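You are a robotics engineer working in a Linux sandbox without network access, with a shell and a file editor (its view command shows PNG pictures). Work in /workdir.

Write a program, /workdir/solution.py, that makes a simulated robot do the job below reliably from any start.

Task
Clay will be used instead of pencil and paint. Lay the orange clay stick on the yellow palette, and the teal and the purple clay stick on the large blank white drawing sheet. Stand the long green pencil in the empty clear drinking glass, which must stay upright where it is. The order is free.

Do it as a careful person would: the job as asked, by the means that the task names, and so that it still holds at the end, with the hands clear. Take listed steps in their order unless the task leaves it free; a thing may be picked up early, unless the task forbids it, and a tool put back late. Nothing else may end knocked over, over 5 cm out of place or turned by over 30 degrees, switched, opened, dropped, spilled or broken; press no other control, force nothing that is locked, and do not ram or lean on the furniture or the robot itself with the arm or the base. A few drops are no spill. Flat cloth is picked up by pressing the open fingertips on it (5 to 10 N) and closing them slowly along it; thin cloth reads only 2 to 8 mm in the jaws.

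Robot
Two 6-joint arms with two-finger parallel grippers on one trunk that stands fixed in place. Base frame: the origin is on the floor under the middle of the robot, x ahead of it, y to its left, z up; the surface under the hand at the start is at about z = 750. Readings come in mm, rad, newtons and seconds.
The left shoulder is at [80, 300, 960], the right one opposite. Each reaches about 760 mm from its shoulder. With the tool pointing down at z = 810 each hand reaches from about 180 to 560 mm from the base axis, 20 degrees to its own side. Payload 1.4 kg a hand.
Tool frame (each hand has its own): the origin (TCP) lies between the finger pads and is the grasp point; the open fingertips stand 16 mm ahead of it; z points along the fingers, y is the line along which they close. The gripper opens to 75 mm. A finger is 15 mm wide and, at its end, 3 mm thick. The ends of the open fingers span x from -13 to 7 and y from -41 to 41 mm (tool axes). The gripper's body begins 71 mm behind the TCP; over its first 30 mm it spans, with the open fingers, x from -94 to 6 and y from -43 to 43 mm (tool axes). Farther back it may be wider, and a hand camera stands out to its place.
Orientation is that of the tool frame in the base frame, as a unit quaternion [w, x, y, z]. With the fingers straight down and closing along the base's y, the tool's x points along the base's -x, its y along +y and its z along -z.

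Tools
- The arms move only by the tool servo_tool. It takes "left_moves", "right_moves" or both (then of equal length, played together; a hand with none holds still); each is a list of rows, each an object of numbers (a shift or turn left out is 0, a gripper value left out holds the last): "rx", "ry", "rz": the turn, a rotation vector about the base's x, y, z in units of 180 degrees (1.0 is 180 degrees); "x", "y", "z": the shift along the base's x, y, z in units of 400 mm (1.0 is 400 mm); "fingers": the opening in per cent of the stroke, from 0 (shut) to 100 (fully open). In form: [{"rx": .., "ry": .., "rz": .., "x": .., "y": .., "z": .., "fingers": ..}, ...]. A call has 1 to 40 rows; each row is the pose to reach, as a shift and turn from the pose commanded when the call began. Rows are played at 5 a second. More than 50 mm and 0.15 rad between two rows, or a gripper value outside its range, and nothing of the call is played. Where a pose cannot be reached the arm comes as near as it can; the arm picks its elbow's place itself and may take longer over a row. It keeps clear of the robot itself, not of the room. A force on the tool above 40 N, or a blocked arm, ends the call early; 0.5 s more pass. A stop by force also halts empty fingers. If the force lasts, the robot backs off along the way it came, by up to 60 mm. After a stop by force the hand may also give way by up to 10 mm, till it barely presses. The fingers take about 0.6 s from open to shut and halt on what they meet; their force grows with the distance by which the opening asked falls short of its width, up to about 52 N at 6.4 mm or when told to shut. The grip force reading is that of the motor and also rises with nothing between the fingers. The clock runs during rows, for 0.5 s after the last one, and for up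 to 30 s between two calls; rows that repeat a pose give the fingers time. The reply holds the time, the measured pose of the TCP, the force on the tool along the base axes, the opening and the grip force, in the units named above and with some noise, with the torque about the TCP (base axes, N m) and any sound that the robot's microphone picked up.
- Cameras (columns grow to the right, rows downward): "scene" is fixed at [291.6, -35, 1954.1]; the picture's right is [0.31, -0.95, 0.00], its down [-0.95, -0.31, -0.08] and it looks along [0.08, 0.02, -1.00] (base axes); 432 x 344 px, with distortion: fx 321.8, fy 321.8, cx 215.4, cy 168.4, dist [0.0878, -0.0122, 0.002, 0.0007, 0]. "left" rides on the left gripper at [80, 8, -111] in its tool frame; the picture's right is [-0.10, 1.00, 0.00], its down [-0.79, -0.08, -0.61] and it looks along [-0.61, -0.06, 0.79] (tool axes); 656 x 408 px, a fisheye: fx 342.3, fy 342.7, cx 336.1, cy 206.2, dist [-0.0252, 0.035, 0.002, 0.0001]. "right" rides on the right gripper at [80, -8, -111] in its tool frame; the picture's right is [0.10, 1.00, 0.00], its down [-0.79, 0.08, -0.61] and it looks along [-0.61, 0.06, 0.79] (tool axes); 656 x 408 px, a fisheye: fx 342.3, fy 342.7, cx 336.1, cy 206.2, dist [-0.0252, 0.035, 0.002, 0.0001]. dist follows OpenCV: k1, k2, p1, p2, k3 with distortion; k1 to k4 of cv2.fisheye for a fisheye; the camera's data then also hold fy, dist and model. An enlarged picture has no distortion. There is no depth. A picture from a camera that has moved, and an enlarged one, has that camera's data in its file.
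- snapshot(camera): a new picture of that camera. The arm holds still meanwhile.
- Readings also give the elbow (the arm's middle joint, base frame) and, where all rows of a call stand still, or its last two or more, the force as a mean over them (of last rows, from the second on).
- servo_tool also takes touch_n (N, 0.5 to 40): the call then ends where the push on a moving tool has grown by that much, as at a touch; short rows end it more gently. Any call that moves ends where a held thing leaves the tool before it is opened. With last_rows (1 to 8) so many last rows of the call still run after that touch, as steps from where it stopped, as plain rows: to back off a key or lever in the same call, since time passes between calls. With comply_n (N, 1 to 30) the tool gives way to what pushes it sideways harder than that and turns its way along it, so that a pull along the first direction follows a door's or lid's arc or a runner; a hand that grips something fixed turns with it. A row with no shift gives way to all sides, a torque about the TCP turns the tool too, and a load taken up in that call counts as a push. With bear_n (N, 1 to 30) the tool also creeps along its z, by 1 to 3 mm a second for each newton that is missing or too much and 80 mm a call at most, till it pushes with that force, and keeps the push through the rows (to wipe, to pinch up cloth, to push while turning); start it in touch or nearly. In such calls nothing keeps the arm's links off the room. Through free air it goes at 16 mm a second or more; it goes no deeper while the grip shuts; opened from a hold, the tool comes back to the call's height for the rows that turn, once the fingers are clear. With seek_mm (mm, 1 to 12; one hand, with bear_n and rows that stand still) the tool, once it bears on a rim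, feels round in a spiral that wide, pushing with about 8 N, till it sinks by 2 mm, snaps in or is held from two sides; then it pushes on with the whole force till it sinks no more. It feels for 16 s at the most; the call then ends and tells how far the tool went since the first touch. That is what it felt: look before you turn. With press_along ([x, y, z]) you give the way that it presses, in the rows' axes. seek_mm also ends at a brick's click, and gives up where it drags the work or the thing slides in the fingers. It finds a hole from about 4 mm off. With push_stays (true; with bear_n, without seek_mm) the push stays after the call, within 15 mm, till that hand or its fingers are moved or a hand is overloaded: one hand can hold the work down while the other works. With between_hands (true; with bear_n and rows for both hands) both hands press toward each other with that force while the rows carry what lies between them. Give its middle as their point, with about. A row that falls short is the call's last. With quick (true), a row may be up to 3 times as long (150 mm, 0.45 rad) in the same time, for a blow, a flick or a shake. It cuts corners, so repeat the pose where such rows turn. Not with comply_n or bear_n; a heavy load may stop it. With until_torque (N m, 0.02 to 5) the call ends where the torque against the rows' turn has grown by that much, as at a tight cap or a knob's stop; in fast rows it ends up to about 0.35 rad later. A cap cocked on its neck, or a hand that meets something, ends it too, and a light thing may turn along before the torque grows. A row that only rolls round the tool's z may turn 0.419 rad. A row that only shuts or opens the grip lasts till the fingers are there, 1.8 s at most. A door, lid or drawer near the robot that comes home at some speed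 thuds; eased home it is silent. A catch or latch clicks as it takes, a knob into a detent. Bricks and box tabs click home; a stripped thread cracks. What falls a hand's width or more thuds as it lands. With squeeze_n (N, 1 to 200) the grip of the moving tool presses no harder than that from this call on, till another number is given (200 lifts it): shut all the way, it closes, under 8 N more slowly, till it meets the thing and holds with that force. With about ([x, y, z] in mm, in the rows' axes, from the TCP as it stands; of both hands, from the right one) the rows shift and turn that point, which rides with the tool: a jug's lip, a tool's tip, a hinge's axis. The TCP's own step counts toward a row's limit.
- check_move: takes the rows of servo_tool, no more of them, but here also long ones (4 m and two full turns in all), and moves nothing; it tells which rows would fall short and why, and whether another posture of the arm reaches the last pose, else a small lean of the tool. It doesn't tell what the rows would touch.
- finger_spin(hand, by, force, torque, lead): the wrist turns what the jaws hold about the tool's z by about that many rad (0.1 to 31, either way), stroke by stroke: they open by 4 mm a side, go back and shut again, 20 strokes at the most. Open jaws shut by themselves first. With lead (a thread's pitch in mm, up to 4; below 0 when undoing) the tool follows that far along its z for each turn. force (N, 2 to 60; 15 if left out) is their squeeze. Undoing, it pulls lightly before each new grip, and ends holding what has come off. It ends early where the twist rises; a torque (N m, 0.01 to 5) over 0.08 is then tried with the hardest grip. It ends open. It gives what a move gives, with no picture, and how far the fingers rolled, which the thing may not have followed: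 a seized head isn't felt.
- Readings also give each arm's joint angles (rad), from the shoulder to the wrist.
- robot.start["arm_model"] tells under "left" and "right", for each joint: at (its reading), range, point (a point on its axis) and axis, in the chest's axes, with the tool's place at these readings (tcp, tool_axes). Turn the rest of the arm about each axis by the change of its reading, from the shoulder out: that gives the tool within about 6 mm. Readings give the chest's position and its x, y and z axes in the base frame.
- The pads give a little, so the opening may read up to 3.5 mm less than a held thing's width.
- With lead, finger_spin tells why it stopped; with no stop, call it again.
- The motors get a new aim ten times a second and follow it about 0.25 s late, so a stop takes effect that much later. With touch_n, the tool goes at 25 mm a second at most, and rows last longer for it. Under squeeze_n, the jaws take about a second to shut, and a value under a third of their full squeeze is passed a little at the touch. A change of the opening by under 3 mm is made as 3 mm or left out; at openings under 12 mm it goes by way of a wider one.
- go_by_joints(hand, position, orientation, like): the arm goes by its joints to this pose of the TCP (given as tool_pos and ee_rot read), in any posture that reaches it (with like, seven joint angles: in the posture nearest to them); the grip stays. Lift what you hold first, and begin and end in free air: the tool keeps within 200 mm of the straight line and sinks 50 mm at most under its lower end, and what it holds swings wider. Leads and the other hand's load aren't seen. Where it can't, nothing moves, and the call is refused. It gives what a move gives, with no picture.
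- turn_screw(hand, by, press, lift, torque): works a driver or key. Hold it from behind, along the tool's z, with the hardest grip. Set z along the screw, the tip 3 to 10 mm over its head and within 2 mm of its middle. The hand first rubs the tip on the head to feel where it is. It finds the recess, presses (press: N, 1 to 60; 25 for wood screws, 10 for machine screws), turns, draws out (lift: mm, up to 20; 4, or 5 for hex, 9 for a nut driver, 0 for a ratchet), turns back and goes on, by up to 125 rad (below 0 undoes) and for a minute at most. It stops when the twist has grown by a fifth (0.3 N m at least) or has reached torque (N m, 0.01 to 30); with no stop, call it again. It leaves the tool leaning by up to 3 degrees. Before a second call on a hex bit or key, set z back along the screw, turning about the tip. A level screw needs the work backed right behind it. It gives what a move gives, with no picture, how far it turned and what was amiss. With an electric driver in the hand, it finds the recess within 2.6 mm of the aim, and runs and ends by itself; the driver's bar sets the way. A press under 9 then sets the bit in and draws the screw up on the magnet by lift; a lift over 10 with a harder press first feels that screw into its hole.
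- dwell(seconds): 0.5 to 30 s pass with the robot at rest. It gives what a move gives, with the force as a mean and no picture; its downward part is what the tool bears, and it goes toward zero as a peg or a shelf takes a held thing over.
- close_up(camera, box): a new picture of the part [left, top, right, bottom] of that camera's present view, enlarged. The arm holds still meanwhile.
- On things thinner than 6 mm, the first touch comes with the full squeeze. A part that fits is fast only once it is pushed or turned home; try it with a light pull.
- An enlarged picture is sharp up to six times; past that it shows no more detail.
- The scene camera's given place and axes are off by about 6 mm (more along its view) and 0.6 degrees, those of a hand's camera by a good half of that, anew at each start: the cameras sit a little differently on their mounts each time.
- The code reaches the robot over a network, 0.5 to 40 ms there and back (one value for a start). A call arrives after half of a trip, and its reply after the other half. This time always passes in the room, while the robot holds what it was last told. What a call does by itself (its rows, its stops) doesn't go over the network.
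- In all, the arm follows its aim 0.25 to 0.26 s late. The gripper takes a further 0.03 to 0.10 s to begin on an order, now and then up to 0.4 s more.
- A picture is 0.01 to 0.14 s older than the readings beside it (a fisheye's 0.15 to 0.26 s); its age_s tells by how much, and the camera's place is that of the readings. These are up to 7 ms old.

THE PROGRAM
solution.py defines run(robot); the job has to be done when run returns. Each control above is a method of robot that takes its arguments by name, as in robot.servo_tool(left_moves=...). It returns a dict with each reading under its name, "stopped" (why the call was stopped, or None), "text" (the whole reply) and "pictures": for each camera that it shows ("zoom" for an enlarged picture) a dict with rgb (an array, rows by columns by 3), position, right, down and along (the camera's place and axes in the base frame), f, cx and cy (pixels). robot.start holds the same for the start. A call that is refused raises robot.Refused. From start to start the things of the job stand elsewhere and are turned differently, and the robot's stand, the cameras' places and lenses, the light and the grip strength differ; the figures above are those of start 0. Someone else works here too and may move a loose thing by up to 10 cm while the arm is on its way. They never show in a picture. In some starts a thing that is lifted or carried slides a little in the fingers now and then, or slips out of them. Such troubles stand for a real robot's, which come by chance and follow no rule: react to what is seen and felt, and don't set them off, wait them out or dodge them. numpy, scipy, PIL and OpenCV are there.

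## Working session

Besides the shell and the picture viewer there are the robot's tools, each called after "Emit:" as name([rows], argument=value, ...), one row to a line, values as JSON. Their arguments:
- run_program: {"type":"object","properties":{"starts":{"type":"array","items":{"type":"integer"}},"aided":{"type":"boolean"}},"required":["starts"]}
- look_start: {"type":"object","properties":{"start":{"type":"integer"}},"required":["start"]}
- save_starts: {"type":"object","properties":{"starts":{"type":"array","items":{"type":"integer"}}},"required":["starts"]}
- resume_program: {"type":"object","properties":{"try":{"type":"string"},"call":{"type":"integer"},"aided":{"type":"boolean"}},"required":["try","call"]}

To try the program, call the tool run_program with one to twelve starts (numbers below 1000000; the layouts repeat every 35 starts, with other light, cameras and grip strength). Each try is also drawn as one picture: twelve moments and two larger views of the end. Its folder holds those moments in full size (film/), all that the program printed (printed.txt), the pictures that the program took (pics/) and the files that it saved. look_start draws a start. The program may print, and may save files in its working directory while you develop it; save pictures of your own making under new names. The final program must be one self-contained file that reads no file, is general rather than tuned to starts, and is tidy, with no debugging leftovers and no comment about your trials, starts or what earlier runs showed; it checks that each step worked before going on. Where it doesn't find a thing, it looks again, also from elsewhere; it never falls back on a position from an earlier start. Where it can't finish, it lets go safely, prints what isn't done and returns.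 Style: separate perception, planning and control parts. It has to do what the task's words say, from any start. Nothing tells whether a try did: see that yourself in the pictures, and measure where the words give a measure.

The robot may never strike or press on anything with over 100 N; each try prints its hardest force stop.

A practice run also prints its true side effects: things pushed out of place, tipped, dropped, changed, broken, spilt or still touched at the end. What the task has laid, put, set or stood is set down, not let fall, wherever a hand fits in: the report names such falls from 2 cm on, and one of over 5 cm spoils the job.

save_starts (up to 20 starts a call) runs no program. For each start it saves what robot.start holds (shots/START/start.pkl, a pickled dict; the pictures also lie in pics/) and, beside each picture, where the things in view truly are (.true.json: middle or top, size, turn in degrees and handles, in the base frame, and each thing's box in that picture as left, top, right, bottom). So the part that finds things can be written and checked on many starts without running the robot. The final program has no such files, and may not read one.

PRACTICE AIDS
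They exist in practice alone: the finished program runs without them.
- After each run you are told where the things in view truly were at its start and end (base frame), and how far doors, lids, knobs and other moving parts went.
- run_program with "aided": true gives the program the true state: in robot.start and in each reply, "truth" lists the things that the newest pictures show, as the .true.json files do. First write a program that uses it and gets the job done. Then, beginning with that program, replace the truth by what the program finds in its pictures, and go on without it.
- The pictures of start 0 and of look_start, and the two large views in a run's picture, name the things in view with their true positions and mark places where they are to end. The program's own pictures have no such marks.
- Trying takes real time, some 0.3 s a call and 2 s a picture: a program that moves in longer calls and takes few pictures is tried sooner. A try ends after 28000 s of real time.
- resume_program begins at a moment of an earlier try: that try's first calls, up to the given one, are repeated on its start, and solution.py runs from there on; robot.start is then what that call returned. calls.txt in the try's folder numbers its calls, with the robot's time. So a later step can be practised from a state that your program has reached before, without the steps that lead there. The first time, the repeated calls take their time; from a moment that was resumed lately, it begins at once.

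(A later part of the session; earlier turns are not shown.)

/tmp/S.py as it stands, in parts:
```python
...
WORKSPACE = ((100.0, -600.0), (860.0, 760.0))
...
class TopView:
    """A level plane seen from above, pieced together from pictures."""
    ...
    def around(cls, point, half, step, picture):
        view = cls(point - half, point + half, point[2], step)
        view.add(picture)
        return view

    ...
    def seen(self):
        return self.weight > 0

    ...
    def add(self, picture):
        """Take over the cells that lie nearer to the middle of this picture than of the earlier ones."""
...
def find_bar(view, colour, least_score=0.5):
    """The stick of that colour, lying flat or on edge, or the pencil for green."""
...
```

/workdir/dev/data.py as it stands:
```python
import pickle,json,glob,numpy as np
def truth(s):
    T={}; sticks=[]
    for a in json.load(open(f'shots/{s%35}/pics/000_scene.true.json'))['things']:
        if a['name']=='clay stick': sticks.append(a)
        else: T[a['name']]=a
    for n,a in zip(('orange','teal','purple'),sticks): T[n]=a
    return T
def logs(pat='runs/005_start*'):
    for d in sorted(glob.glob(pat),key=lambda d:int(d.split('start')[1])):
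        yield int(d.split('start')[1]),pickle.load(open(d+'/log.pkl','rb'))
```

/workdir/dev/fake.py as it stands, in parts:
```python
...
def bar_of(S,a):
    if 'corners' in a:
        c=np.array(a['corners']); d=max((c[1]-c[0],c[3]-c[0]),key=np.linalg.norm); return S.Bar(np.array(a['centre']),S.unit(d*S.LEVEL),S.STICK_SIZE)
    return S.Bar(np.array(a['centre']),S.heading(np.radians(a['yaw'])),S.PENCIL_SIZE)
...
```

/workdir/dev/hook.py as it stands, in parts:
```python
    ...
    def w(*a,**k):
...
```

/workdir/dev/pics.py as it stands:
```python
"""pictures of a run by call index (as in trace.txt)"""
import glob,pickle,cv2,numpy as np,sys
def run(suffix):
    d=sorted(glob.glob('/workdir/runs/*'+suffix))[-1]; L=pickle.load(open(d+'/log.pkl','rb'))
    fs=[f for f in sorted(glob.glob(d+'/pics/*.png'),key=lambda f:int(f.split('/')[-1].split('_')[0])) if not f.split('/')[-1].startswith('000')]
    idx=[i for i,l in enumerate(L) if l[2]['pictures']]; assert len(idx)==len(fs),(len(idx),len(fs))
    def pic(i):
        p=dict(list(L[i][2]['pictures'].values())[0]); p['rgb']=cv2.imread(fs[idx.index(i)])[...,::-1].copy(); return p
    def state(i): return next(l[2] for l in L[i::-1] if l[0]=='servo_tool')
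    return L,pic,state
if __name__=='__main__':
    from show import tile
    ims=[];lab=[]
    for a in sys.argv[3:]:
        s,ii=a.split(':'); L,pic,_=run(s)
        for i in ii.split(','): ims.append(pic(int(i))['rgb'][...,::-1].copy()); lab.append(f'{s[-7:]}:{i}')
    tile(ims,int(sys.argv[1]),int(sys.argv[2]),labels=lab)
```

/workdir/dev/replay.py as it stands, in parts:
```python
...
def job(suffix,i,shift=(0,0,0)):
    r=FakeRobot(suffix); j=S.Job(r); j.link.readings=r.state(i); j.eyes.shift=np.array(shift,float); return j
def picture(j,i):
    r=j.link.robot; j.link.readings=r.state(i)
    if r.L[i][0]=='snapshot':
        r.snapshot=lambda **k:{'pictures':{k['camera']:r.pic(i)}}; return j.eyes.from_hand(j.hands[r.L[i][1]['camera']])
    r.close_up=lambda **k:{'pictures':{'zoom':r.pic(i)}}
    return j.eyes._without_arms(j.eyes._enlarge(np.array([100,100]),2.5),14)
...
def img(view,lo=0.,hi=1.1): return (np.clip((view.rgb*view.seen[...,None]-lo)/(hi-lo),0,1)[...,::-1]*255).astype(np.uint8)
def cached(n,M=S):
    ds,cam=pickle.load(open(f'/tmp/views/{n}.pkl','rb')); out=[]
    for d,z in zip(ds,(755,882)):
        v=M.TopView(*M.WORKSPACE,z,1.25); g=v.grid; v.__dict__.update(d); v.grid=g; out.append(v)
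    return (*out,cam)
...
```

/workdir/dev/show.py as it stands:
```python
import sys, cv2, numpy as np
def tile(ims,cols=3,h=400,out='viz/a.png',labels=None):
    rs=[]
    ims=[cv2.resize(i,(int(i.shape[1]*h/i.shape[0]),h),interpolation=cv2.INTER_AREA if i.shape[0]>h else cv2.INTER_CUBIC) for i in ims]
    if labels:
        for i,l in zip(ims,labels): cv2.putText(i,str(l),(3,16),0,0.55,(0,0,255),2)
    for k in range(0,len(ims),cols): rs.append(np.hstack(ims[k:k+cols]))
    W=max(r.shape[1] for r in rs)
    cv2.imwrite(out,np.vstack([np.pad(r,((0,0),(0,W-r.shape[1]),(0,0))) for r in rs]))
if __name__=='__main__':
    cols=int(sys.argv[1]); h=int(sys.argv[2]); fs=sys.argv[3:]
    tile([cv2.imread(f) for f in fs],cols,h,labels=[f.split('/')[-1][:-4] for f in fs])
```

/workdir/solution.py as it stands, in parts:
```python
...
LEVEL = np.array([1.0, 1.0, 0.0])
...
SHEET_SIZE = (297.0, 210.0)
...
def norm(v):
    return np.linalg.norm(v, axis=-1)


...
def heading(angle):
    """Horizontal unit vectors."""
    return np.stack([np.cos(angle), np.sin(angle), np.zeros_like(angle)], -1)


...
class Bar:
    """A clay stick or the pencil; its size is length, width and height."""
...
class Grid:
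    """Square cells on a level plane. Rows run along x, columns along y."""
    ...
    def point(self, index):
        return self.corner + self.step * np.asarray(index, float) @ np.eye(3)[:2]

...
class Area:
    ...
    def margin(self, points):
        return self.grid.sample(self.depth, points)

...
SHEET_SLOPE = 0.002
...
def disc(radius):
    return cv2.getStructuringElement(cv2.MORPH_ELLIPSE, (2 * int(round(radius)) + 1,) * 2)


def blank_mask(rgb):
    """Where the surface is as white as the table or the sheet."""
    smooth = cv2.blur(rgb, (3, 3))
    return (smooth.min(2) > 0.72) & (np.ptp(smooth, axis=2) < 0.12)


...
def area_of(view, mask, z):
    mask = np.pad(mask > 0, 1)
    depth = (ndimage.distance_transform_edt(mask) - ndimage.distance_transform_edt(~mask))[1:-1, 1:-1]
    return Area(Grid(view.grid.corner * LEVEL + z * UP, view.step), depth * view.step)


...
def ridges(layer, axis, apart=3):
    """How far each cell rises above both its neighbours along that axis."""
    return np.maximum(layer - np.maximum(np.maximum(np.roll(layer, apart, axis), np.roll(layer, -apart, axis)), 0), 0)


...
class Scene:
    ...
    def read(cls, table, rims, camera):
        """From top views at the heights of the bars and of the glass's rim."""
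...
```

Emit:
run_program(starts=[35,57,69,71,75,94])

```text
start 35: the program ran to its end; ended at 65 s after 48 calls; force stops 0; side effects: none; picture: runs/010_start35/film.png
truly, at the start (base frame, mm): clay stick middle [474.0, -205.0, 755.0]; paint palette middle [300.0, -334.0, 756.0], turned 17.0 degrees; clay stick middle [587.0, 21.0, 755.0]; drawing sheet middle [410.0, 99.0, 750.0], its own corners [[585.0, 147.0, 750.0], [423.0, 281.0, 750.0], [234.0, 52.0, 750.0], [396.0, -82.0, 750.0]], 100% lying open; clay stick middle [516.0, 276.0, 755.0]; pencil middle [487.0, -59.0, 753.0], turned 49.0 degrees; water glass middle [526.0, -167.0, 816.0], turned 55.0 degrees; mobile phone middle [305.0, -153.0, 754.0], turned 142.0 degrees; phone power button middle [273.0, -174.0, 754.0], slid to -0.0 (shut 0.0, open 1.0); water jug middle [589.0, -405.0, 815.0], turned 175.0 degrees; phone volume button middle [250.0, -155.0, 754.0], slid to -0.0 (shut 0.0, open 1.0); paint box middle [700.0, -269.0, 758.0], turned 47.0 degrees; modelling clay box middle [717.0, 231.0, 760.0], turned 140.0 degrees; clay tray middle [717.0, 230.0, 754.0], slid to -0.0 (shut 0.0, open 150.0); pale paper sheet middle [757.0, 141.0, 750.0], its own corners [[935.0, 105.0, 750.0], [850.0, 297.0, 750.0], [579.0, 176.0, 750.0], [664.0, -16.0, 750.0]], 100% lying open; clay box flap middle [778.0, 180.0, 759.0], turned to 0.0 degrees (shut 0.0, open 170.0)
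truly, at the end (base frame, mm): clay stick middle [474.0, -205.0, 755.0]; paint palette middle [300.0, -334.0, 756.0], turned 17.0 degrees; clay stick middle [587.0, 21.0, 755.0]; drawing sheet middle [410.0, 99.0, 750.0], its own corners [[585.0, 147.0, 750.0], [423.0, 281.0, 750.0], [234.0, 52.0, 750.0], [396.0, -82.0, 750.0]], 100% lying open; clay stick middle [516.0, 276.0, 755.0]; pencil middle [487.0, -59.0, 753.0], turned 49.0 degrees; water glass middle [526.0, -167.0, 816.0], turned 55.0 degrees; mobile phone middle [305.0, -153.0, 754.0], turned 142.0 degrees; water jug middle [589.0, -405.0, 815.0], turned 175.0 degrees
truly, parts that move: phone power button slides from 0 (shut) to 1 (open) mm: -0 at the start, -0 to -0 on the way, -0 at the end; phone volume button slides from 0 (shut) to 1 (open) mm: -0 at the start, -0 to -0 on the way, -0 at the end; clay tray slides from 0 (shut) to 150 (open) mm: -0 at the start, -0 to -0 on the way, -0 at the end; clay box flap turns from 0 (shut) to 170 (open) degrees: 0 at the start, 0 to 0 on the way, 0 at the end
calls 48 real 58s

start 57: the program ran to its end; ended at 34 s after 25 calls; force stops 0; side effects: none; picture: runs/010_start57/film.png
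truly, at the start (base frame, mm): clay stick middle [480.0, 240.0, 755.0]; paint palette middle [389.0, 22.0, 756.0], turned -76.0 degrees; clay stick middle [400.0, 480.0, 755.0]; drawing sheet middle [219.0, 410.0, 750.0], its own corners [[310.0, 568.0, 750.0], [101.0, 548.0, 750.0], [129.0, 252.0, 750.0], [338.0, 272.0, 750.0]], 100% lying open; clay stick middle [170.0, 610.0, 755.0]; pencil middle [473.0, 278.0, 753.0], turned 172.0 degrees; water glass middle [540.0, 379.0, 816.0], turned 56.0 degrees; mobile phone middle [324.0, 157.0, 754.0], turned -173.0 degrees; phone power button middle [316.0, 121.0, 754.0], slid to -0.0 (shut 0.0, open 1.0); sketch book middle [430.0, -542.0, 959.0], turned 92.0 degrees; sketch book middle [460.0, -548.0, 941.0], turned 90.0 degrees; water jug middle [703.0, 180.0, 815.0], turned -140.0 degrees; paint box middle [685.0, 355.0, 758.0], turned 92.0 degrees; paper sheet middle [516.0, 629.0, 751.0], its own corners [[635.0, 767.0, 750.0], [425.0, 787.0, 751.0], [399.0, 491.0, 755.0], [607.0, 471.0, 750.0]], 100% lying open; paper sheet middle [580.0, 605.0, 750.0], its own corners [[704.0, 738.0, 750.0], [496.0, 767.0, 751.0], [455.0, 473.0, 750.0], [663.0, 444.0, 750.0]], 100% lying open; pale paper sheet middle [436.0, 685.0, 750.0], its own corners [[587.0, 786.0, 750.0], [391.0, 861.0, 750.0], [284.0, 584.0, 750.0], [480.0, 508.0, 750.0]], 100% lying open
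truly, at the end (base frame, mm): clay stick middle [480.0, 240.0, 755.0]; paint palette middle [389.0, 22.0, 756.0], turned -76.0 degrees; clay stick middle [400.0, 480.0, 755.0]; drawing sheet middle [219.0, 410.0, 750.0], its own corners [[310.0, 568.0, 750.0], [101.0, 548.0, 750.0], [129.0, 252.0, 750.0], [338.0, 272.0, 750.0]], 100% lying open; clay stick middle [170.0, 610.0, 755.0]; pencil middle [473.0, 278.0, 753.0], turned 172.0 degrees; water glass middle [540.0, 379.0, 816.0], turned 56.0 degrees; mobile phone middle [324.0, 157.0, 754.0], turned -173.0 degrees
truly, parts that move: phone power button slides from 0 (shut) to 1 (open) mm: -0 at the start, -0 to -0 on the way, -0 at the end; clay tray slides from 0 (shut) to 150 (open) mm: -0 at the start, -0 to -0 on the way, -0 at the end
calls 25 real 30s

start 69: the program ran to its end; ended at 48 s after 27 calls; force stops 0; side effects: none; picture: runs/010_start69/film.png
truly, at the start (base frame, mm): clay stick middle [480.0, 240.0, 755.0]; paint palette middle [428.0, -21.0, 756.0], turned 1.0 degrees; clay stick middle [400.0, 480.0, 755.0]; drawing sheet middle [219.0, 410.0, 750.0], its own corners [[310.0, 568.0, 750.0], [101.0, 548.0, 750.0], [129.0, 252.0, 750.0], [338.0, 272.0, 750.0]], 100% lying open; clay stick middle [170.0, 610.0, 755.0]; pencil middle [488.0, 273.0, 753.0], turned 0.0 degrees; water glass middle [455.0, 406.0, 816.0], turned 97.0 degrees; mobile phone middle [324.0, 157.0, 754.0], turned -173.0 degrees; phone power button middle [316.0, 121.0, 754.0], slid to -0.0 (shut 0.0, open 1.0); sketch book middle [430.0, -542.0, 959.0], turned 92.0 degrees; sketch book middle [460.0, -548.0, 941.0], turned 90.0 degrees; water jug middle [703.0, 180.0, 815.0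], turned -140.0 degrees; paint box middle [685.0, 355.0, 758.0], turned 92.0 degrees; paper sheet middle [516.0, 629.0, 751.0], its own corners [[635.0, 767.0, 750.0], [425.0, 787.0, 751.0], [399.0, 491.0, 755.0], [607.0, 471.0, 750.0]], 100% lying open; paper sheet middle [580.0, 605.0, 750.0], its own corners [[704.0, 738.0, 750.0], [496.0, 767.0, 751.0], [455.0, 473.0, 750.0], [663.0, 444.0, 750.0]], 100% lying open; pale paper sheet middle [436.0, 685.0, 750.0], its own corners [[587.0, 786.0, 750.0], [391.0, 861.0, 750.0], [284.0, 584.0, 750.0], [480.0, 508.0, 750.0]], 100% lying open
truly, at the end (base frame, mm): clay stick middle [480.0, 240.0, 755.0]; paint palette middle [428.0, -21.0, 756.0], turned 1.0 degrees; clay stick middle [400.0, 480.0, 755.0]; drawing sheet middle [219.0, 410.0, 750.0], its own corners [[310.0, 568.0, 750.0], [101.0, 548.0, 750.0], [129.0, 252.0, 750.0], [338.0, 272.0, 750.0]], 100% lying open; clay stick middle [170.0, 610.0, 755.0]; pencil middle [488.0, 273.0, 753.0], turned 0.0 degrees; water glass middle [455.0, 406.0, 816.0], turned 97.0 degrees; mobile phone middle [324.0, 157.0, 754.0], turned -173.0 degrees; sea shell middle [185.0, -525.0, 946.0], turned 98.0 degrees; jar candle middle [295.0, -530.0, 979.0], turned 180.0 degrees
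truly, parts that move: phone power button slides from 0 (shut) to 1 (open) mm: -0 at the start, -0 to -0 on the way, -0 at the end; clay tray slides from 0 (shut) to 150 (open) mm: -0 at the start, -0 to -0 on the way, -0 at the end
calls 27 real 39s

start 71: the program ran to its end; ended at 41 s after 27 calls; force stops 0; side effects: none; picture: runs/010_start71/film.png
truly, at the start (base frame, mm): clay stick middle [530.0, 190.0, 755.0]; paint palette middle [472.0, -65.0, 756.0], turned 22.0 degrees; clay stick middle [450.0, 430.0, 755.0]; drawing sheet middle [269.0, 360.0, 750.0], its own corners [[360.0, 518.0, 750.0], [151.0, 498.0, 750.0], [179.0, 202.0, 750.0], [388.0, 222.0, 750.0]], 100% lying open; clay stick middle [220.0, 560.0, 755.0]; pencil middle [375.0, 179.0, 753.0], turned 3.0 degrees; water glass middle [509.0, 247.0, 816.0], turned -10.0 degrees; mobile phone middle [374.0, 107.0, 754.0], turned -173.0 degrees; phone power button middle [366.0, 71.0, 754.0], slid to -0.0 (shut 0.0, open 1.0); phone volume button middle [336.0, 67.0, 754.0], slid to -0.0 (shut 0.0, open 1.0); jar candle middle [345.0, -580.0, 979.0], turned 180.0 degrees; sketch book middle [480.0, -592.0, 959.0], turned 92.0 degrees; sketch book middle [510.0, -598.0, 941.0], turned 90.0 degrees; paper sheet middle [566.0, 579.0, 751.0], its own corners [[685.0, 717.0, 750.0], [475.0, 737.0, 751.0], [449.0, 441.0, 755.0], [657.0, 421.0, 750.0]], 100% lying open; paper sheet middle [630.0, 555.0, 750.0], its own corners [[754.0, 688.0, 750.0], [546.0, 717.0, 751.0], [505.0, 423.0, 750.0], [713.0, 394.0, 750.0]], 100% lying open; pale paper sheet middle [486.0, 635.0, 750.0], its own corners [[637.0, 736.0, 750.0], [441.0, 811.0, 750.0], [334.0, 534.0, 750.0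], [530.0, 458.0, 750.0]], 100% lying open
truly, at the end (base frame, mm): clay stick middle [530.0, 190.0, 755.0]; paint palette middle [472.0, -65.0, 756.0], turned 22.0 degrees; clay stick middle [450.0, 430.0, 755.0]; drawing sheet middle [269.0, 360.0, 750.0], its own corners [[360.0, 518.0, 750.0], [151.0, 498.0, 750.0], [179.0, 202.0, 750.0], [388.0, 222.0, 750.0]], 100% lying open; clay stick middle [220.0, 560.0, 755.0]; pencil middle [375.0, 179.0, 753.0], turned 3.0 degrees; water glass middle [509.0, 247.0, 816.0], turned -10.0 degrees; mobile phone middle [374.0, 107.0, 754.0], turned -173.0 degrees; jar candle middle [345.0, -580.0, 979.0], turned 180.0 degrees
truly, parts that move: phone power button slides from 0 (shut) to 1 (open) mm: -0 at the start, -0 to -0 on the way, -0 at the end; phone volume button slides from 0 (shut) to 1 (open) mm: -0 at the start, -0 to -0 on the way, -0 at the end; clay tray slides from 0 (shut) to 150 (open) mm: -0 at the start, -0 to -0 on the way, -0 at the end; clay box flap turns from 0 (shut) to 170 (open) degrees: 0 at the start, 0 to 0 on the way, 0 at the end
calls 27 real 36s

start 75: the program ran to its end; ended at 60 s after 42 calls; force stops 0; side effects: none; picture: runs/010_start75/film.png
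truly, at the start (base frame, mm): clay stick middle [474.0, -205.0, 755.0]; paint palette middle [273.0, -347.0, 756.0], turned -113.0 degrees; clay stick middle [587.0, 21.0, 755.0]; drawing sheet middle [410.0, 99.0, 750.0], its own corners [[585.0, 147.0, 750.0], [423.0, 281.0, 750.0], [234.0, 52.0, 750.0], [396.0, -82.0, 750.0]], 100% lying open; clay stick middle [516.0, 276.0, 755.0]; pencil middle [528.0, -87.0, 753.0], turned 51.0 degrees; water glass middle [561.0, -202.0, 816.0], turned 160.0 degrees; mobile phone middle [305.0, -153.0, 754.0], turned 142.0 degrees; water jug middle [589.0, -405.0, 815.0], turned 175.0 degrees; phone power button middle [273.0, -174.0, 754.0], slid to -0.0 (shut 0.0, open 1.0); phone volume button middle [250.0, -155.0, 754.0], slid to -0.0 (shut 0.0, open 1.0); paint box middle [700.0, -269.0, 758.0], turned 47.0 degrees; modelling clay box middle [717.0, 231.0, 760.0], turned 140.0 degrees; pale paper sheet middle [757.0, 141.0, 750.0], its own corners [[935.0, 105.0, 750.0], [850.0, 297.0, 750.0], [579.0, 176.0, 750.0], [664.0, -16.0, 750.0]], 100% lying open; clay box flap middle [778.0, 180.0, 759.0], turned to 0.0 degrees (shut 0.0, open 170.0); art brush middle [803.0, -293.0, 755.0], turned 47.0 degrees
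truly, at the end (base frame, mm): clay stick middle [474.0, -205.0, 755.0]; paint palette middle [273.0, -347.0, 756.0], turned -113.0 degrees; clay stick middle [587.0, 21.0, 755.0]; drawing sheet middle [410.0, 99.0, 750.0], its own corners [[585.0, 147.0, 750.0], [423.0, 281.0, 750.0], [234.0, 52.0, 750.0], [396.0, -82.0, 750.0]], 100% lying open; clay stick middle [516.0, 276.0, 755.0]; pencil middle [528.0, -87.0, 753.0], turned 51.0 degrees; water glass middle [561.0, -202.0, 816.0], turned 160.0 degrees; mobile phone middle [305.0, -153.0, 754.0], turned 142.0 degrees; water jug middle [589.0, -405.0, 815.0], turned 175.0 degrees
truly, parts that move: phone power button slides from 0 (shut) to 1 (open) mm: -0 at the start, -0 to -0 on the way, -0 at the end; phone volume button slides from 0 (shut) to 1 (open) mm: -0 at the start, -0 to -0 on the way, -0 at the end; clay box flap turns from 0 (shut) to 170 (open) degrees: 0 at the start, 0 to 0 on the way, 0 at the end; clay tray slides from 0 (shut) to 150 (open) mm: -0 at the start, -0 to -0 on the way, -0 at the end
calls 42 real 52s

start 94: the program ran to its end; ended at 55 s after 30 calls; force stops 0; side effects: none; picture: runs/010_start94/film.png
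truly, at the start (base frame, mm): clay stick middle [480.0, 240.0, 755.0]; paint palette middle [445.0, -2.0, 756.0], turned 17.0 degrees; clay stick middle [400.0, 480.0, 755.0]; drawing sheet middle [219.0, 410.0, 750.0], its own corners [[310.0, 568.0, 750.0], [101.0, 548.0, 750.0], [129.0, 252.0, 750.0], [338.0, 272.0, 750.0]], 100% lying open; clay stick middle [170.0, 610.0, 755.0]; pencil middle [412.0, 310.0, 753.0], turned 92.0 degrees; water glass middle [558.0, 369.0, 816.0], turned -27.0 degrees; mobile phone middle [324.0, 157.0, 754.0], turned -173.0 degrees; phone power button middle [316.0, 121.0, 754.0], slid to -0.0 (shut 0.0, open 1.0); sketch book middle [430.0, -542.0, 959.0], turned 92.0 degrees; sketch book middle [460.0, -548.0, 941.0], turned 90.0 degrees; jar candle middle [295.0, -530.0, 979.0], turned 180.0 degrees; sea shell middle [185.0, -525.0, 946.0], turned 98.0 degrees; water jug middle [703.0, 180.0, 815.0], turned -140.0 degrees; paint box middle [685.0, 355.0, 758.0], turned 92.0 degrees; paper sheet middle [516.0, 629.0, 751.0], its own corners [[635.0, 767.0, 750.0], [425.0, 787.0, 751.0], [399.0, 491.0, 755.0], [607.0, 471.0, 750.0]], 100% lying open
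truly, at the end (base frame, mm): clay stick middle [480.0, 240.0, 755.0]; paint palette middle [445.0, -2.0, 756.0], turned 17.0 degrees; clay stick middle [400.0, 480.0, 755.0]; drawing sheet middle [219.0, 410.0, 750.0], its own corners [[310.0, 568.0, 750.0], [101.0, 548.0, 750.0], [129.0, 252.0, 750.0], [338.0, 272.0, 750.0]], 100% lying open; clay stick middle [170.0, 610.0, 755.0]; pencil middle [412.0, 310.0, 753.0], turned 92.0 degrees; water glass middle [558.0, 369.0, 816.0], turned -27.0 degrees; jar candle middle [295.0, -530.0, 979.0], turned 180.0 degrees; sea shell middle [185.0, -525.0, 946.0], turned 98.0 degrees; mobile phone middle [324.0, 157.0, 754.0], turned -173.0 degrees; sketch book middle [430.0, -542.0, 959.0], turned 92.0 degrees; sketch book middle [460.0, -548.0, 941.0], turned 90.0 degrees; small painting middle [20.0, -617.0, 1014.0], turned 180.0 degrees
truly, parts that move: phone power button slides from 0 (shut) to 1 (open) mm: -0 at the start, -0 to -0 on the way, -0 at the end; clay tray slides from 0 (shut) to 150 (open) mm: -0 at the start, -0 to -0 on the way, -0 at the end
calls 30 real 45s
```

```bash
cd /workdir; cat > /tmp/a.py <<'E'
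import sys; sys.path[:0]=['dev']
from replay import *
from data import truth
from show import tile
ims=[];lab=[]
for n in (35,57,69,71,75,94):
    suf=f'010_start{n}'; j=job(suf,5); L=j.link.robot.L; sh=truth(n)['drawing sheet']; c=np.array(sh['centre'])
    for i,l in enumerate(L):
        if l[0]=='snapshot':
            p=picture(j,i); v=S.TopView.around(c*S.LEVEL+750*S.UP,260,1.25,p); a=img(v,0.75,1.08).copy()
            for q in sh['corners']: cv2.circle(a,tuple(((np.array(q)-v.grid.corner)[1::-1]/1.25).astype(int).tolist()),4,(0,0,255),-1)
            ims.append(np.ascontiguousarray(a[::-1,::-1])); lab.append(f"{n}:{i} {l[1]['camera'][0]} z{p.position[2]-750:.0f}")
tile(ims,6,230,labels=lab)
E
python /tmp/a.py; grep -h -E "aim|^ *[0-9]+ (left|right) |!!" runs/010_*/trace.txt | cut -c1-90
```

```text
 22 aim [393.59767025  59.7311828  750.        ]
 22 left 420 Goal(0.4,P[343.3, 88.5, 1033.9]tilt22)
 25 left 360 Goal(1.3,P[343.0, 97.5, 971.5]tilt10)
 28 left 300 Goal(3.6,P[366.6, 67.0, 918.9]tilt0)
 31 left 250 Goal(4.8,P[421.8, 85.7, 866.5]tilt22)
 35 right 420 Goal(1.1,P[364.8, 9.5, 1033.9]tilt22)
 38 right 360 Goal(1.7,P[317.5, 15.8, 962.9]tilt10)
 41 right 300 Goal(4.4,P[395.2, 16.8, 915.7]tilt22)
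 44 right 250 Goal(5.4,P[371.6, 37.8, 868.7]tilt10)
 12 aim [287.3881323  341.86284047 750.        ]
 12 left 420 Goal(2.3,P[244.4, 375.5, 1034.6]tilt14)
 15 left 360 Goal(1.2,P[229.4, 317.0, 971.5]tilt10)
 18 left 300 Goal(3.9,P[287.4, 310.4, 918.3]tilt20)
 21 left 250 Goal(4.1,P[298.8, 341.9, 872.1]tilt10)
 25 right 420 None
 25 right 360 None
 25 right 300 None
 25 right 250 None
 13 aim [297.88732394 356.36003521 750.        ]
 13 left 420 Goal(1.7,P[272.6, 370.9, 1038.3]tilt20)
 16 left 360 Goal(0.6,P[290.0, 327.1, 978.3]tilt20)
 20 left 300 Goal(3.2,P[299.4, 357.2, 921.2]tilt10)
 23 left 250 Goal(5.0,P[314.1, 328.3, 868.3]tilt20)
 27 right 420 None
 27 right 360 None
 27 right 300 None
 27 right 250 None
 14 aim [309.46714744 321.70673077 750.        ]
 14 left 420 Goal(1.6,P[253.5, 306.9, 1033.9]tilt22)
 17 left 360 Goal(0.9,P[274.4, 286.6, 974.9]tilt0)
 20 left 300 Goal(3.9,P[310.3, 320.2, 921.2]tilt10)
 23 left 250 Goal(4.0,P[319.3, 327.4, 872.1]tilt10)
 27 right 420 None
 27 right 360 None
 27 right 300 None
 27 right 250 None
 16 aim [398.58723958  45.83116319 750.        ]
 16 left 420 Goal(0.5,P[357.8, 86.9, 1033.9]tilt22)
 19 left 360 Goal(1.4,P[349.0, 84.9, 971.5]tilt10)
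 22 left 300 Goal(3.8,P[384.6, 70.1, 918.9]tilt0)
 25 left 250 Goal(5.1,P[389.9, 40.8, 872.2]tilt0)
 29 right 420 Goal(1.2,P[369.8, -4.4, 1033.9]tilt22)
 32 right 360 Goal(1.6,P[322.5, 1.9, 962.9]tilt10)
 35 right 300 Goal(4.4,P[389.0, 4.0, 915.7]tilt22)
 38 right 250 Goal(5.2,P[394.4, 22.7, 870.4]tilt10)
 12 aim [287.51199616 353.14539347 750.        ]
 12 left 420 Goal(2.0,P[262.3, 367.7, 1038.3]tilt20)
 15 left 360 Goal(0.7,P[290.0, 362.6, 980.1]tilt10)
 19 left 300 Goal(3.2,P[289.0, 354.0, 921.2]tilt10)
 22 left 250 Goal(5.0,P[303.7, 325.1, 868.3]tilt20)
 26 right 420 Goal(10.8,P[176.2, 203.0, 971.4]tilt41)
 29 right 360 None
 29 right 300 None
 29 right 250 None
```

View /workdir/viz/a.png

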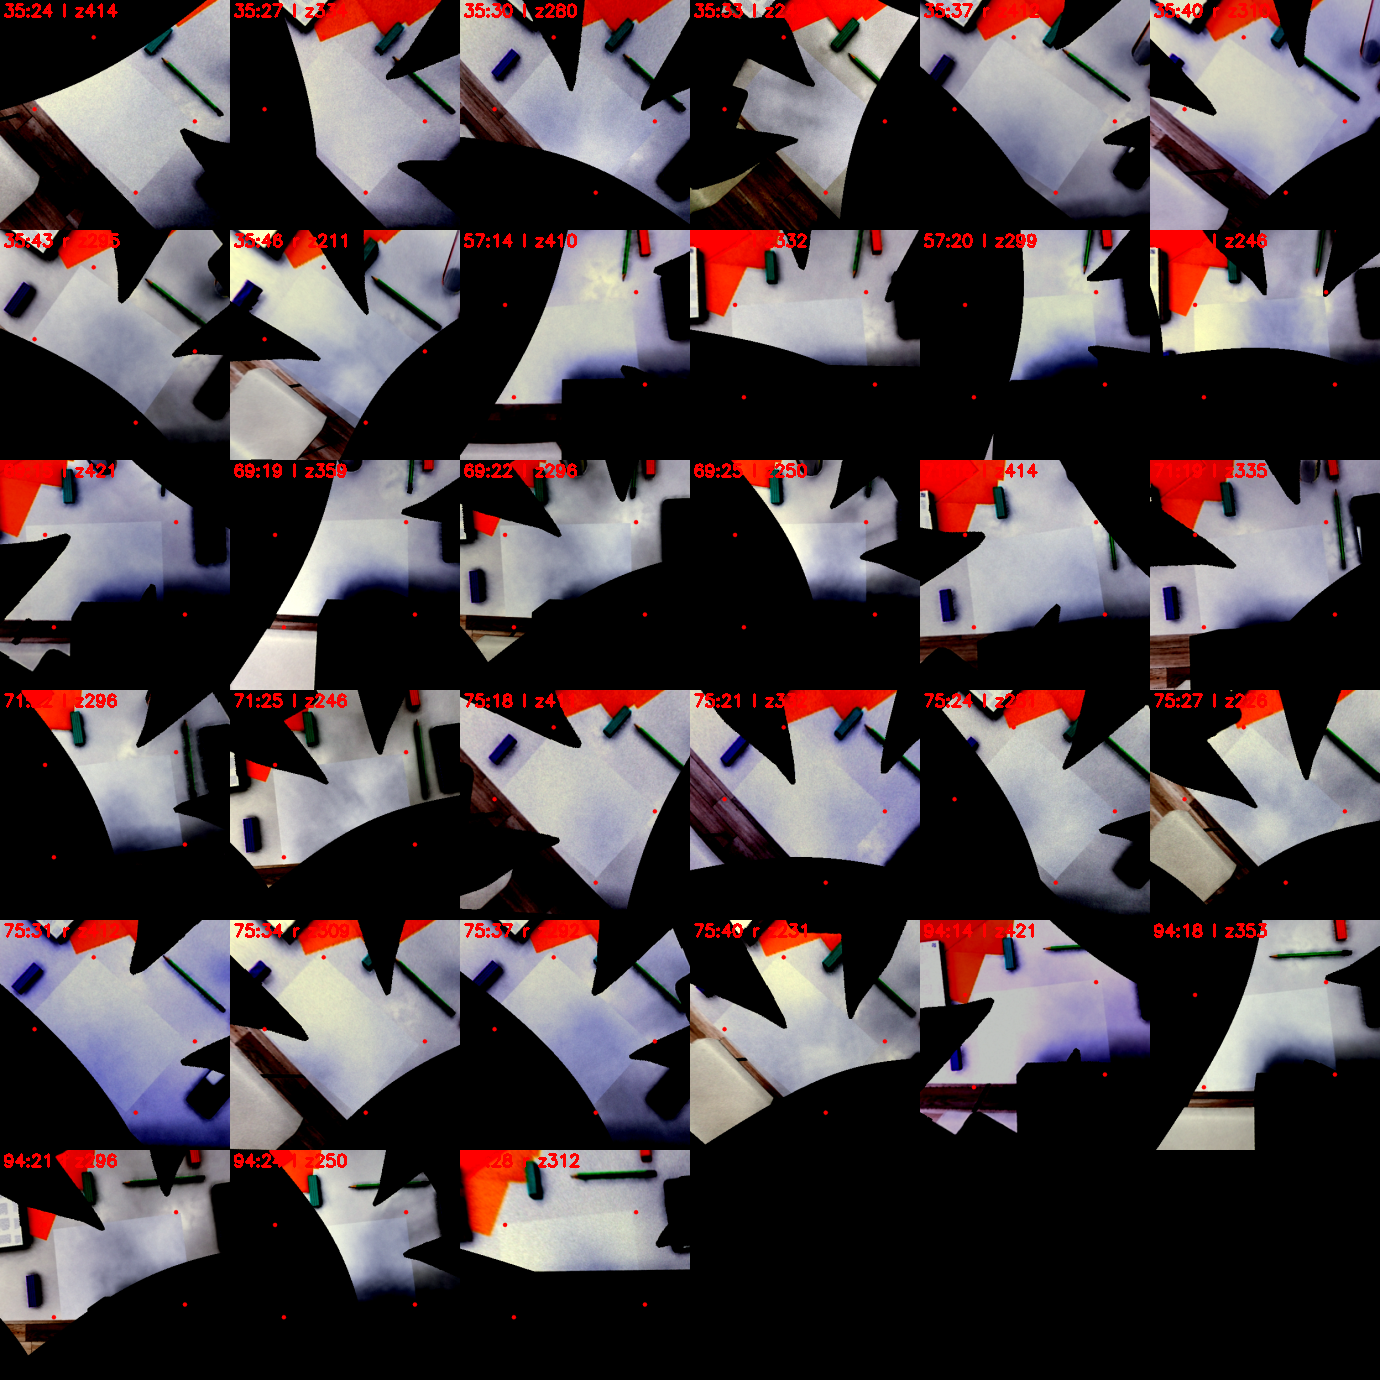

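```bash
cd /workdir && python dev/cache_views.py 010 && cat > /tmp/a.py <<'E'
import sys,time; sys.path[:0]=['dev']
from replay import *
from data import truth
import fake
from scipy import ndimage
from multiprocessing import Pool
from solution import *
def find_table(t):
    lab,_=ndimage.label(cv2.morphologyEx((blank_mask(t.rgb)&t.seen&(norm(t.slope)<0.012)).astype(np.uint8),cv2.MORPH_OPEN,disc(12/t.step)))
    return area_of(t,(lab==1+np.bincount(lab.ravel())[1:].argmax())|~t.seen,750)
def scores(slope,marked,angle,step,piece,play):
    side=marked.shape[0]
    along, across = heading(angle)[:2], heading(angle + np.pi / 2)[:2]
    mapping = np.column_stack([along, across, (np.array(marked.shape) - 1) / 2 - (along + across) * (side - 1) / 2])
    def turned(layer): return cv2.warpAffine(layer.astype(np.float32), mapping[::-1][:, [1, 0, 2]], (side, side),flags=cv2.INTER_LINEAR | cv2.WARP_INVERSE_MAP)
    L,W=(int(round(size / step / 2)) for size in SHEET_SIZE)
    def pair(layer,half,reach):
        layer=cv2.blur(np.clip(layer/SHEET_SLOPE,-1,1),(min(piece,2*half),2))
        return [np.roll(cv2.blur(cv2.dilate(ridges(s*layer,0),np.ones((2*play+1,1))),(2*half-min(piece,2*half)+1,1)),s*reach,0) for s in (1,-1)]
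    edges=np.stack(pair(turned(slope@along),W,L)+[e.T for e in pair(turned(slope@across).T,L,W)])
    return (edges.sum(0)-0.7*edges.max(0))/3.3, cv2.blur(turned(marked),(2*W,2*L)), mapping
def find(v,table,aim,piece,play,tol):
    grid=Grid(v.grid.corner,2*v.step); slope=cv2.blur(v.slope,(3,3))[::2,::2]; P=grid.point(np.moveaxis(np.indices(slope.shape[:2]),0,-1))
    marked=table.margin(P)<-tol; best=(-9,None); n=marked.shape[0]; al=np.hypot(*(np.indices((n,n))-(n-1)/2))*grid.step<150
    for a in np.radians(np.arange(0,180,1.5)):
        e,c,m=scores(slope,marked,a,grid.step,piece,play); s=np.where(al,e-2*np.maximum(c-0.02,0),-9); k=np.unravel_index(s.argmax(),s.shape)
        if s[k]>best[0]: best=(s[k],Bar(grid.point(m@[*k,1]),heading(a),SHEET_SIZE))
    return best
def one(n):
    suf=f'010_start{n}'; j=job(suf,5); L=j.link.robot.L; tr=fake.bar_of(S,truth(n)['drawing sheet']); t,r,cam=cached(n); table=find_table(t)
    aim=np.array([float(x) for x in open(f'runs/{suf}/trace.txt').read().split('aim [')[1].split(']')[0].split()]); out=[]
    for i,l in enumerate(L):
        if l[0]=='snapshot':
            p=picture(j,i); v=TopView.around(aim,330,1.25,p); o=[]
            for piece,play,tol in eval(sys.argv[1]):
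                s,b=find(v,table,aim,piece,play,tol); o.append('%.2f d%3.0f a%2.0f'%(s,norm((b.centre-tr.centre)*LEVEL),np.degrees(np.arccos(min(1,abs(b.axis@tr.axis))))))
            out.append(f'{n}:{i} z{p.position[2]-750:.0f} '+' | '.join(o))
    return '\n'.join(out)
if __name__=='__main__': print('\n'.join(Pool(2).map(one,(35,57,69,71,75,94))))
E
time python /tmp/a.py "[(999,0,15),(999,3,15),(24,2,15),(24,4,15),(40,3,15)]"
```

```text
35:24 z414 0.21 d  9 a 1 | 0.23 d 16 a 1 | 0.29 d 16 a 2 | 0.30 d 22 a 2 | 0.31 d 17 a 1
35:27 z334 0.34 d 14 a 2 | 0.34 d 15 a 2 | 0.35 d 17 a 2 | 0.36 d 24 a 2 | 0.33 d 22 a 4
35:30 z280 0.17 d 15 a 2 | 0.27 d 12 a 2 | 0.31 d  8 a 2 | 0.33 d  8 a 4 | 0.34 d  7 a 4
35:33 z249 0.17 d  5 a 1 | 0.28 d  8 a 2 | 0.32 d  6 a 2 | 0.34 d  7 a 2 | 0.32 d  9 a 2
35:37 z412 0.32 d 26 a 4 | 0.41 d 25 a 4 | 0.41 d 20 a 5 | 0.48 d 22 a 5 | 0.44 d 21 a 7
35:40 z310 0.18 d 25 a 5 | 0.36 d 25 a 5 | 0.34 d 20 a 5 | 0.36 d 22 a 7 | 0.38 d 19 a 5
35:43 z295 0.23 d 22 a 4 | 0.23 d 26 a 4 | 0.23 d 18 a 4 | 0.31 d 21 a 4 | 0.25 d 17 a 5
35:46 z211 0.13 d 27 a 5 | 0.25 d 29 a 5 | 0.24 d 34 a 5 | 0.28 d 38 a 1 | 0.25 d 37 a 2
57:14 z410 0.18 d 20 a 1 | 0.19 d 30 a 1 | 0.20 d 21 a 1 | 0.21 d 22 a 1 | 0.22 d 20 a 2
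57:17 z332 0.12 d 18 a 2 | 0.13 d 25 a 1 | 0.17 d 14 a 4 | 0.21 d  9 a 2 | 0.16 d  9 a 5
57:20 z299 0.11 d 11 a 2 | 0.11 d  8 a 2 | 0.14 d 15 a 1 | 0.15 d 14 a 1 | 0.16 d  8 a 1
57:23 z246 0.10 d 14 a 5 | 0.13 d 31 a 2 | 0.21 d  9 a 2 | 0.23 d 13 a 1 | 0.17 d 10 a 1
69:15 z421 0.29 d 41 a 4 | 0.32 d 48 a 4 | 0.33 d 47 a 4 | 0.35 d 53 a 4 | 0.34 d 50 a 4
69:19 z359 0.25 d 18 a 4 | 0.26 d 12 a 4 | 0.28 d 22 a 5 | 0.28 d 26 a 5 | 0.28 d 25 a 4
69:22 z296 0.19 d 18 a 4 | 0.25 d 24 a 4 | 0.26 d 19 a 5 | 0.28 d 30 a 5 | 0.27 d 20 a 2
69:25 z250 0.19 d 14 a 4 | 0.19 d 10 a 4 | 0.19 d 12 a 1 | 0.19 d 15 a 1 | 0.20 d 15 a 4
71:16 z414 0.23 d 13 a 2 | 0.28 d 16 a 4 | 0.40 d 20 a 4 | 0.42 d 19 a 2 | 0.38 d 21 a 4
71:19 z335 0.14 d 62 a 5 | 0.17 d 18 a 1 | 0.21 d 18 a 5 | 0.25 d 18 a 1 | 0.19 d 18 a 1
71:22 z296 0.13 d 54 a 2 | 0.13 d 46 a 2 | 0.14 d 50 a 1 | 0.15 d 46 a 1 | 0.12 d 10 a 2
71:25 z246 0.15 d 12 a 2 | 0.23 d 16 a 1 | 0.23 d 11 a 1 | 0.24 d  9 a 1 | 0.26 d  8 a 1
75:18 z411 0.47 d 10 a 1 | 0.50 d  3 a 1 | 0.57 d 11 a 4 | 0.60 d  8 a 2 | 0.58 d  6 a 1
75:21 z332 0.31 d 12 a 2 | 0.35 d 14 a 2 | 0.33 d 13 a 2 | 0.38 d 16 a 2 | 0.33 d 14 a 2
75:24 z281 0.23 d  7 a 4 | 0.38 d  6 a 2 | 0.38 d 12 a 4 | 0.39 d 17 a 4 | 0.40 d 12 a 4
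75:27 z226 0.19 d  8 a 2 | 0.22 d  2 a 2 | 0.25 d 10 a 4 | 0.26 d 13 a 4 | 0.22 d 11 a 2
75:31 z412 0.28 d 23 a 2 | 0.45 d 17 a 2 | 0.46 d 20 a 2 | 0.47 d 21 a 2 | 0.45 d 20 a 2
75:34 z309 0.20 d 25 a 4 | 0.35 d 17 a 4 | 0.33 d 20 a 1 | 0.44 d 18 a 4 | 0.43 d 22 a 4
75:37 z292 0.18 d 23 a 2 | 0.29 d 18 a 2 | 0.30 d 17 a 2 | 0.33 d 18 a 4 | 0.30 d 19 a 1
75:40 z231 0.18 d 21 a 4 | 0.27 d 24 a 4 | 0.23 d 25 a 1 | 0.28 d 33 a 5 | 0.23 d 33 a 4
94:14 z421 0.25 d 16 a 1 | 0.31 d  9 a 1 | 0.34 d 13 a 1 | 0.35 d 14 a 1 | 0.35 d 13 a 1
94:18 z353 0.25 d 11 a 1 | 0.32 d 15 a 1 | 0.33 d 16 a 1 | 0.34 d 21 a 1 | 0.34 d 19 a 1
94:21 z296 0.19 d 18 a 2 | 0.25 d  8 a 2 | 0.23 d 13 a 2 | 0.25 d  8 a 2 | 0.23 d  8 a 2
94:24 z250 0.21 d 15 a 2 | 0.22 d 16 a 2 | 0.20 d 13 a 2 | 0.21 d 15 a 4 | 0.21 d 15 a 4
94:28 z312 0.17 d  4 a 1 | 0.23 d 15 a 1 | 0.24 d 11 a 2 | 0.26 d 18 a 1 | 0.26 d 15 a 1
real	0m31.096s
user	1m0.584s
sys	0m0.356s
```

```bash
cd /workdir && cp /tmp/a.py /tmp/sa.py && cat > /tmp/b.py <<'E'
import sys; sys.path[:0]=['/tmp']
from sa import *
def layer(v):
    colourful=cv2.GaussianBlur(np.clip(np.ptp(v.rgb,axis=2),0.15,0.45)+np.clip(0.5-v.rgb.max(2),0,0.3),(0,0),3/v.step)
    return ((colourful-cv2.GaussianBlur(colourful,(0,0),15/v.step))*cv2.erode(v.seen.astype(np.uint8),disc(12/v.step))).astype(np.float32)
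def offset(v,t):
    k=int(70/v.step); c=cv2.matchTemplate(np.pad(layer(t),k),layer(v),cv2.TM_CCORR)
    return np.r_[(np.array(np.unravel_index(c.argmax(),c.shape))-k)*v.step,0]
def one(n):
    suf=f'010_start{n}'; j=job(suf,5); L=j.link.robot.L; T=truth(n); tr=fake.bar_of(S,T['drawing sheet']); t,r,cam=cached(n); table=find_table(t)
    err=np.mean([find_bar(t,c).centre-T[c]['centre'] for c in ('teal','orange')],0)*LEVEL
    aim=np.array([float(x) for x in open(f'runs/{suf}/trace.txt').read().split('aim [')[1].split(']')[0].split()]); out=[]
    for i,l in enumerate(L):
        if l[0]=='snapshot':
            p=picture(j,i); w=TopView(*WORKSPACE,755,1.25); w.add(p); P=w.grid.point(np.moveaxis(np.indices(w.shape),0,-1)); w.weight*=norm((P-aim)*LEVEL)<300; o=offset(w,t); p.position=p.position+o
            s,b=find(TopView.around(aim,330,1.25,p),table,aim,999,3,10)
            out.append(f'{i}:{s:.2f} o{norm(o):.0f} d{norm((b.centre-err-tr.centre)*LEVEL):.0f}')
    return f'{n} err{norm(err):.0f} '+' | '.join(out)
if __name__=='__main__': print('\n'.join(Pool(2).map(one,(35,57,69,71,75,94))))
E
python /tmp/b.py
```

```text
35 err3 24:0.23 o26 d7 | 27:0.34 o27 d11 | 30:0.27 o24 d14 | 33:0.28 o15 d7 | 37:0.40 o22 d16 | 40:0.37 o35 d15 | 43:0.22 o10 d8 | 46:0.25 o26 d9
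57 err27 14:0.18 o45 d13 | 17:0.13 o34 d19 | 20:0.11 o38 d21 | 23:0.13 o30 d41
69 err15 15:0.33 o34 d7 | 19:0.26 o22 d17 | 22:0.26 o60 d61 | 25:0.20 o27 d22
71 err8 16:0.30 o26 d13 | 19:0.17 o26 d9 | 22:0.11 o27 d11 | 25:0.23 o22 d9
75 err12 18:0.50 o19 d13 | 21:0.35 o14 d2 | 24:0.39 o12 d12 | 27:0.22 o8 d14 | 31:0.46 o18 d7 | 34:0.33 o11 d16 | 37:0.27 o20 d9 | 40:0.27 o12 d26
94 err14 14:0.30 o17 d10 | 18:0.29 o28 d9 | 21:0.23 o23 d9 | 24:0.22 o33 d8 | 28:0.23 o19 d5
```

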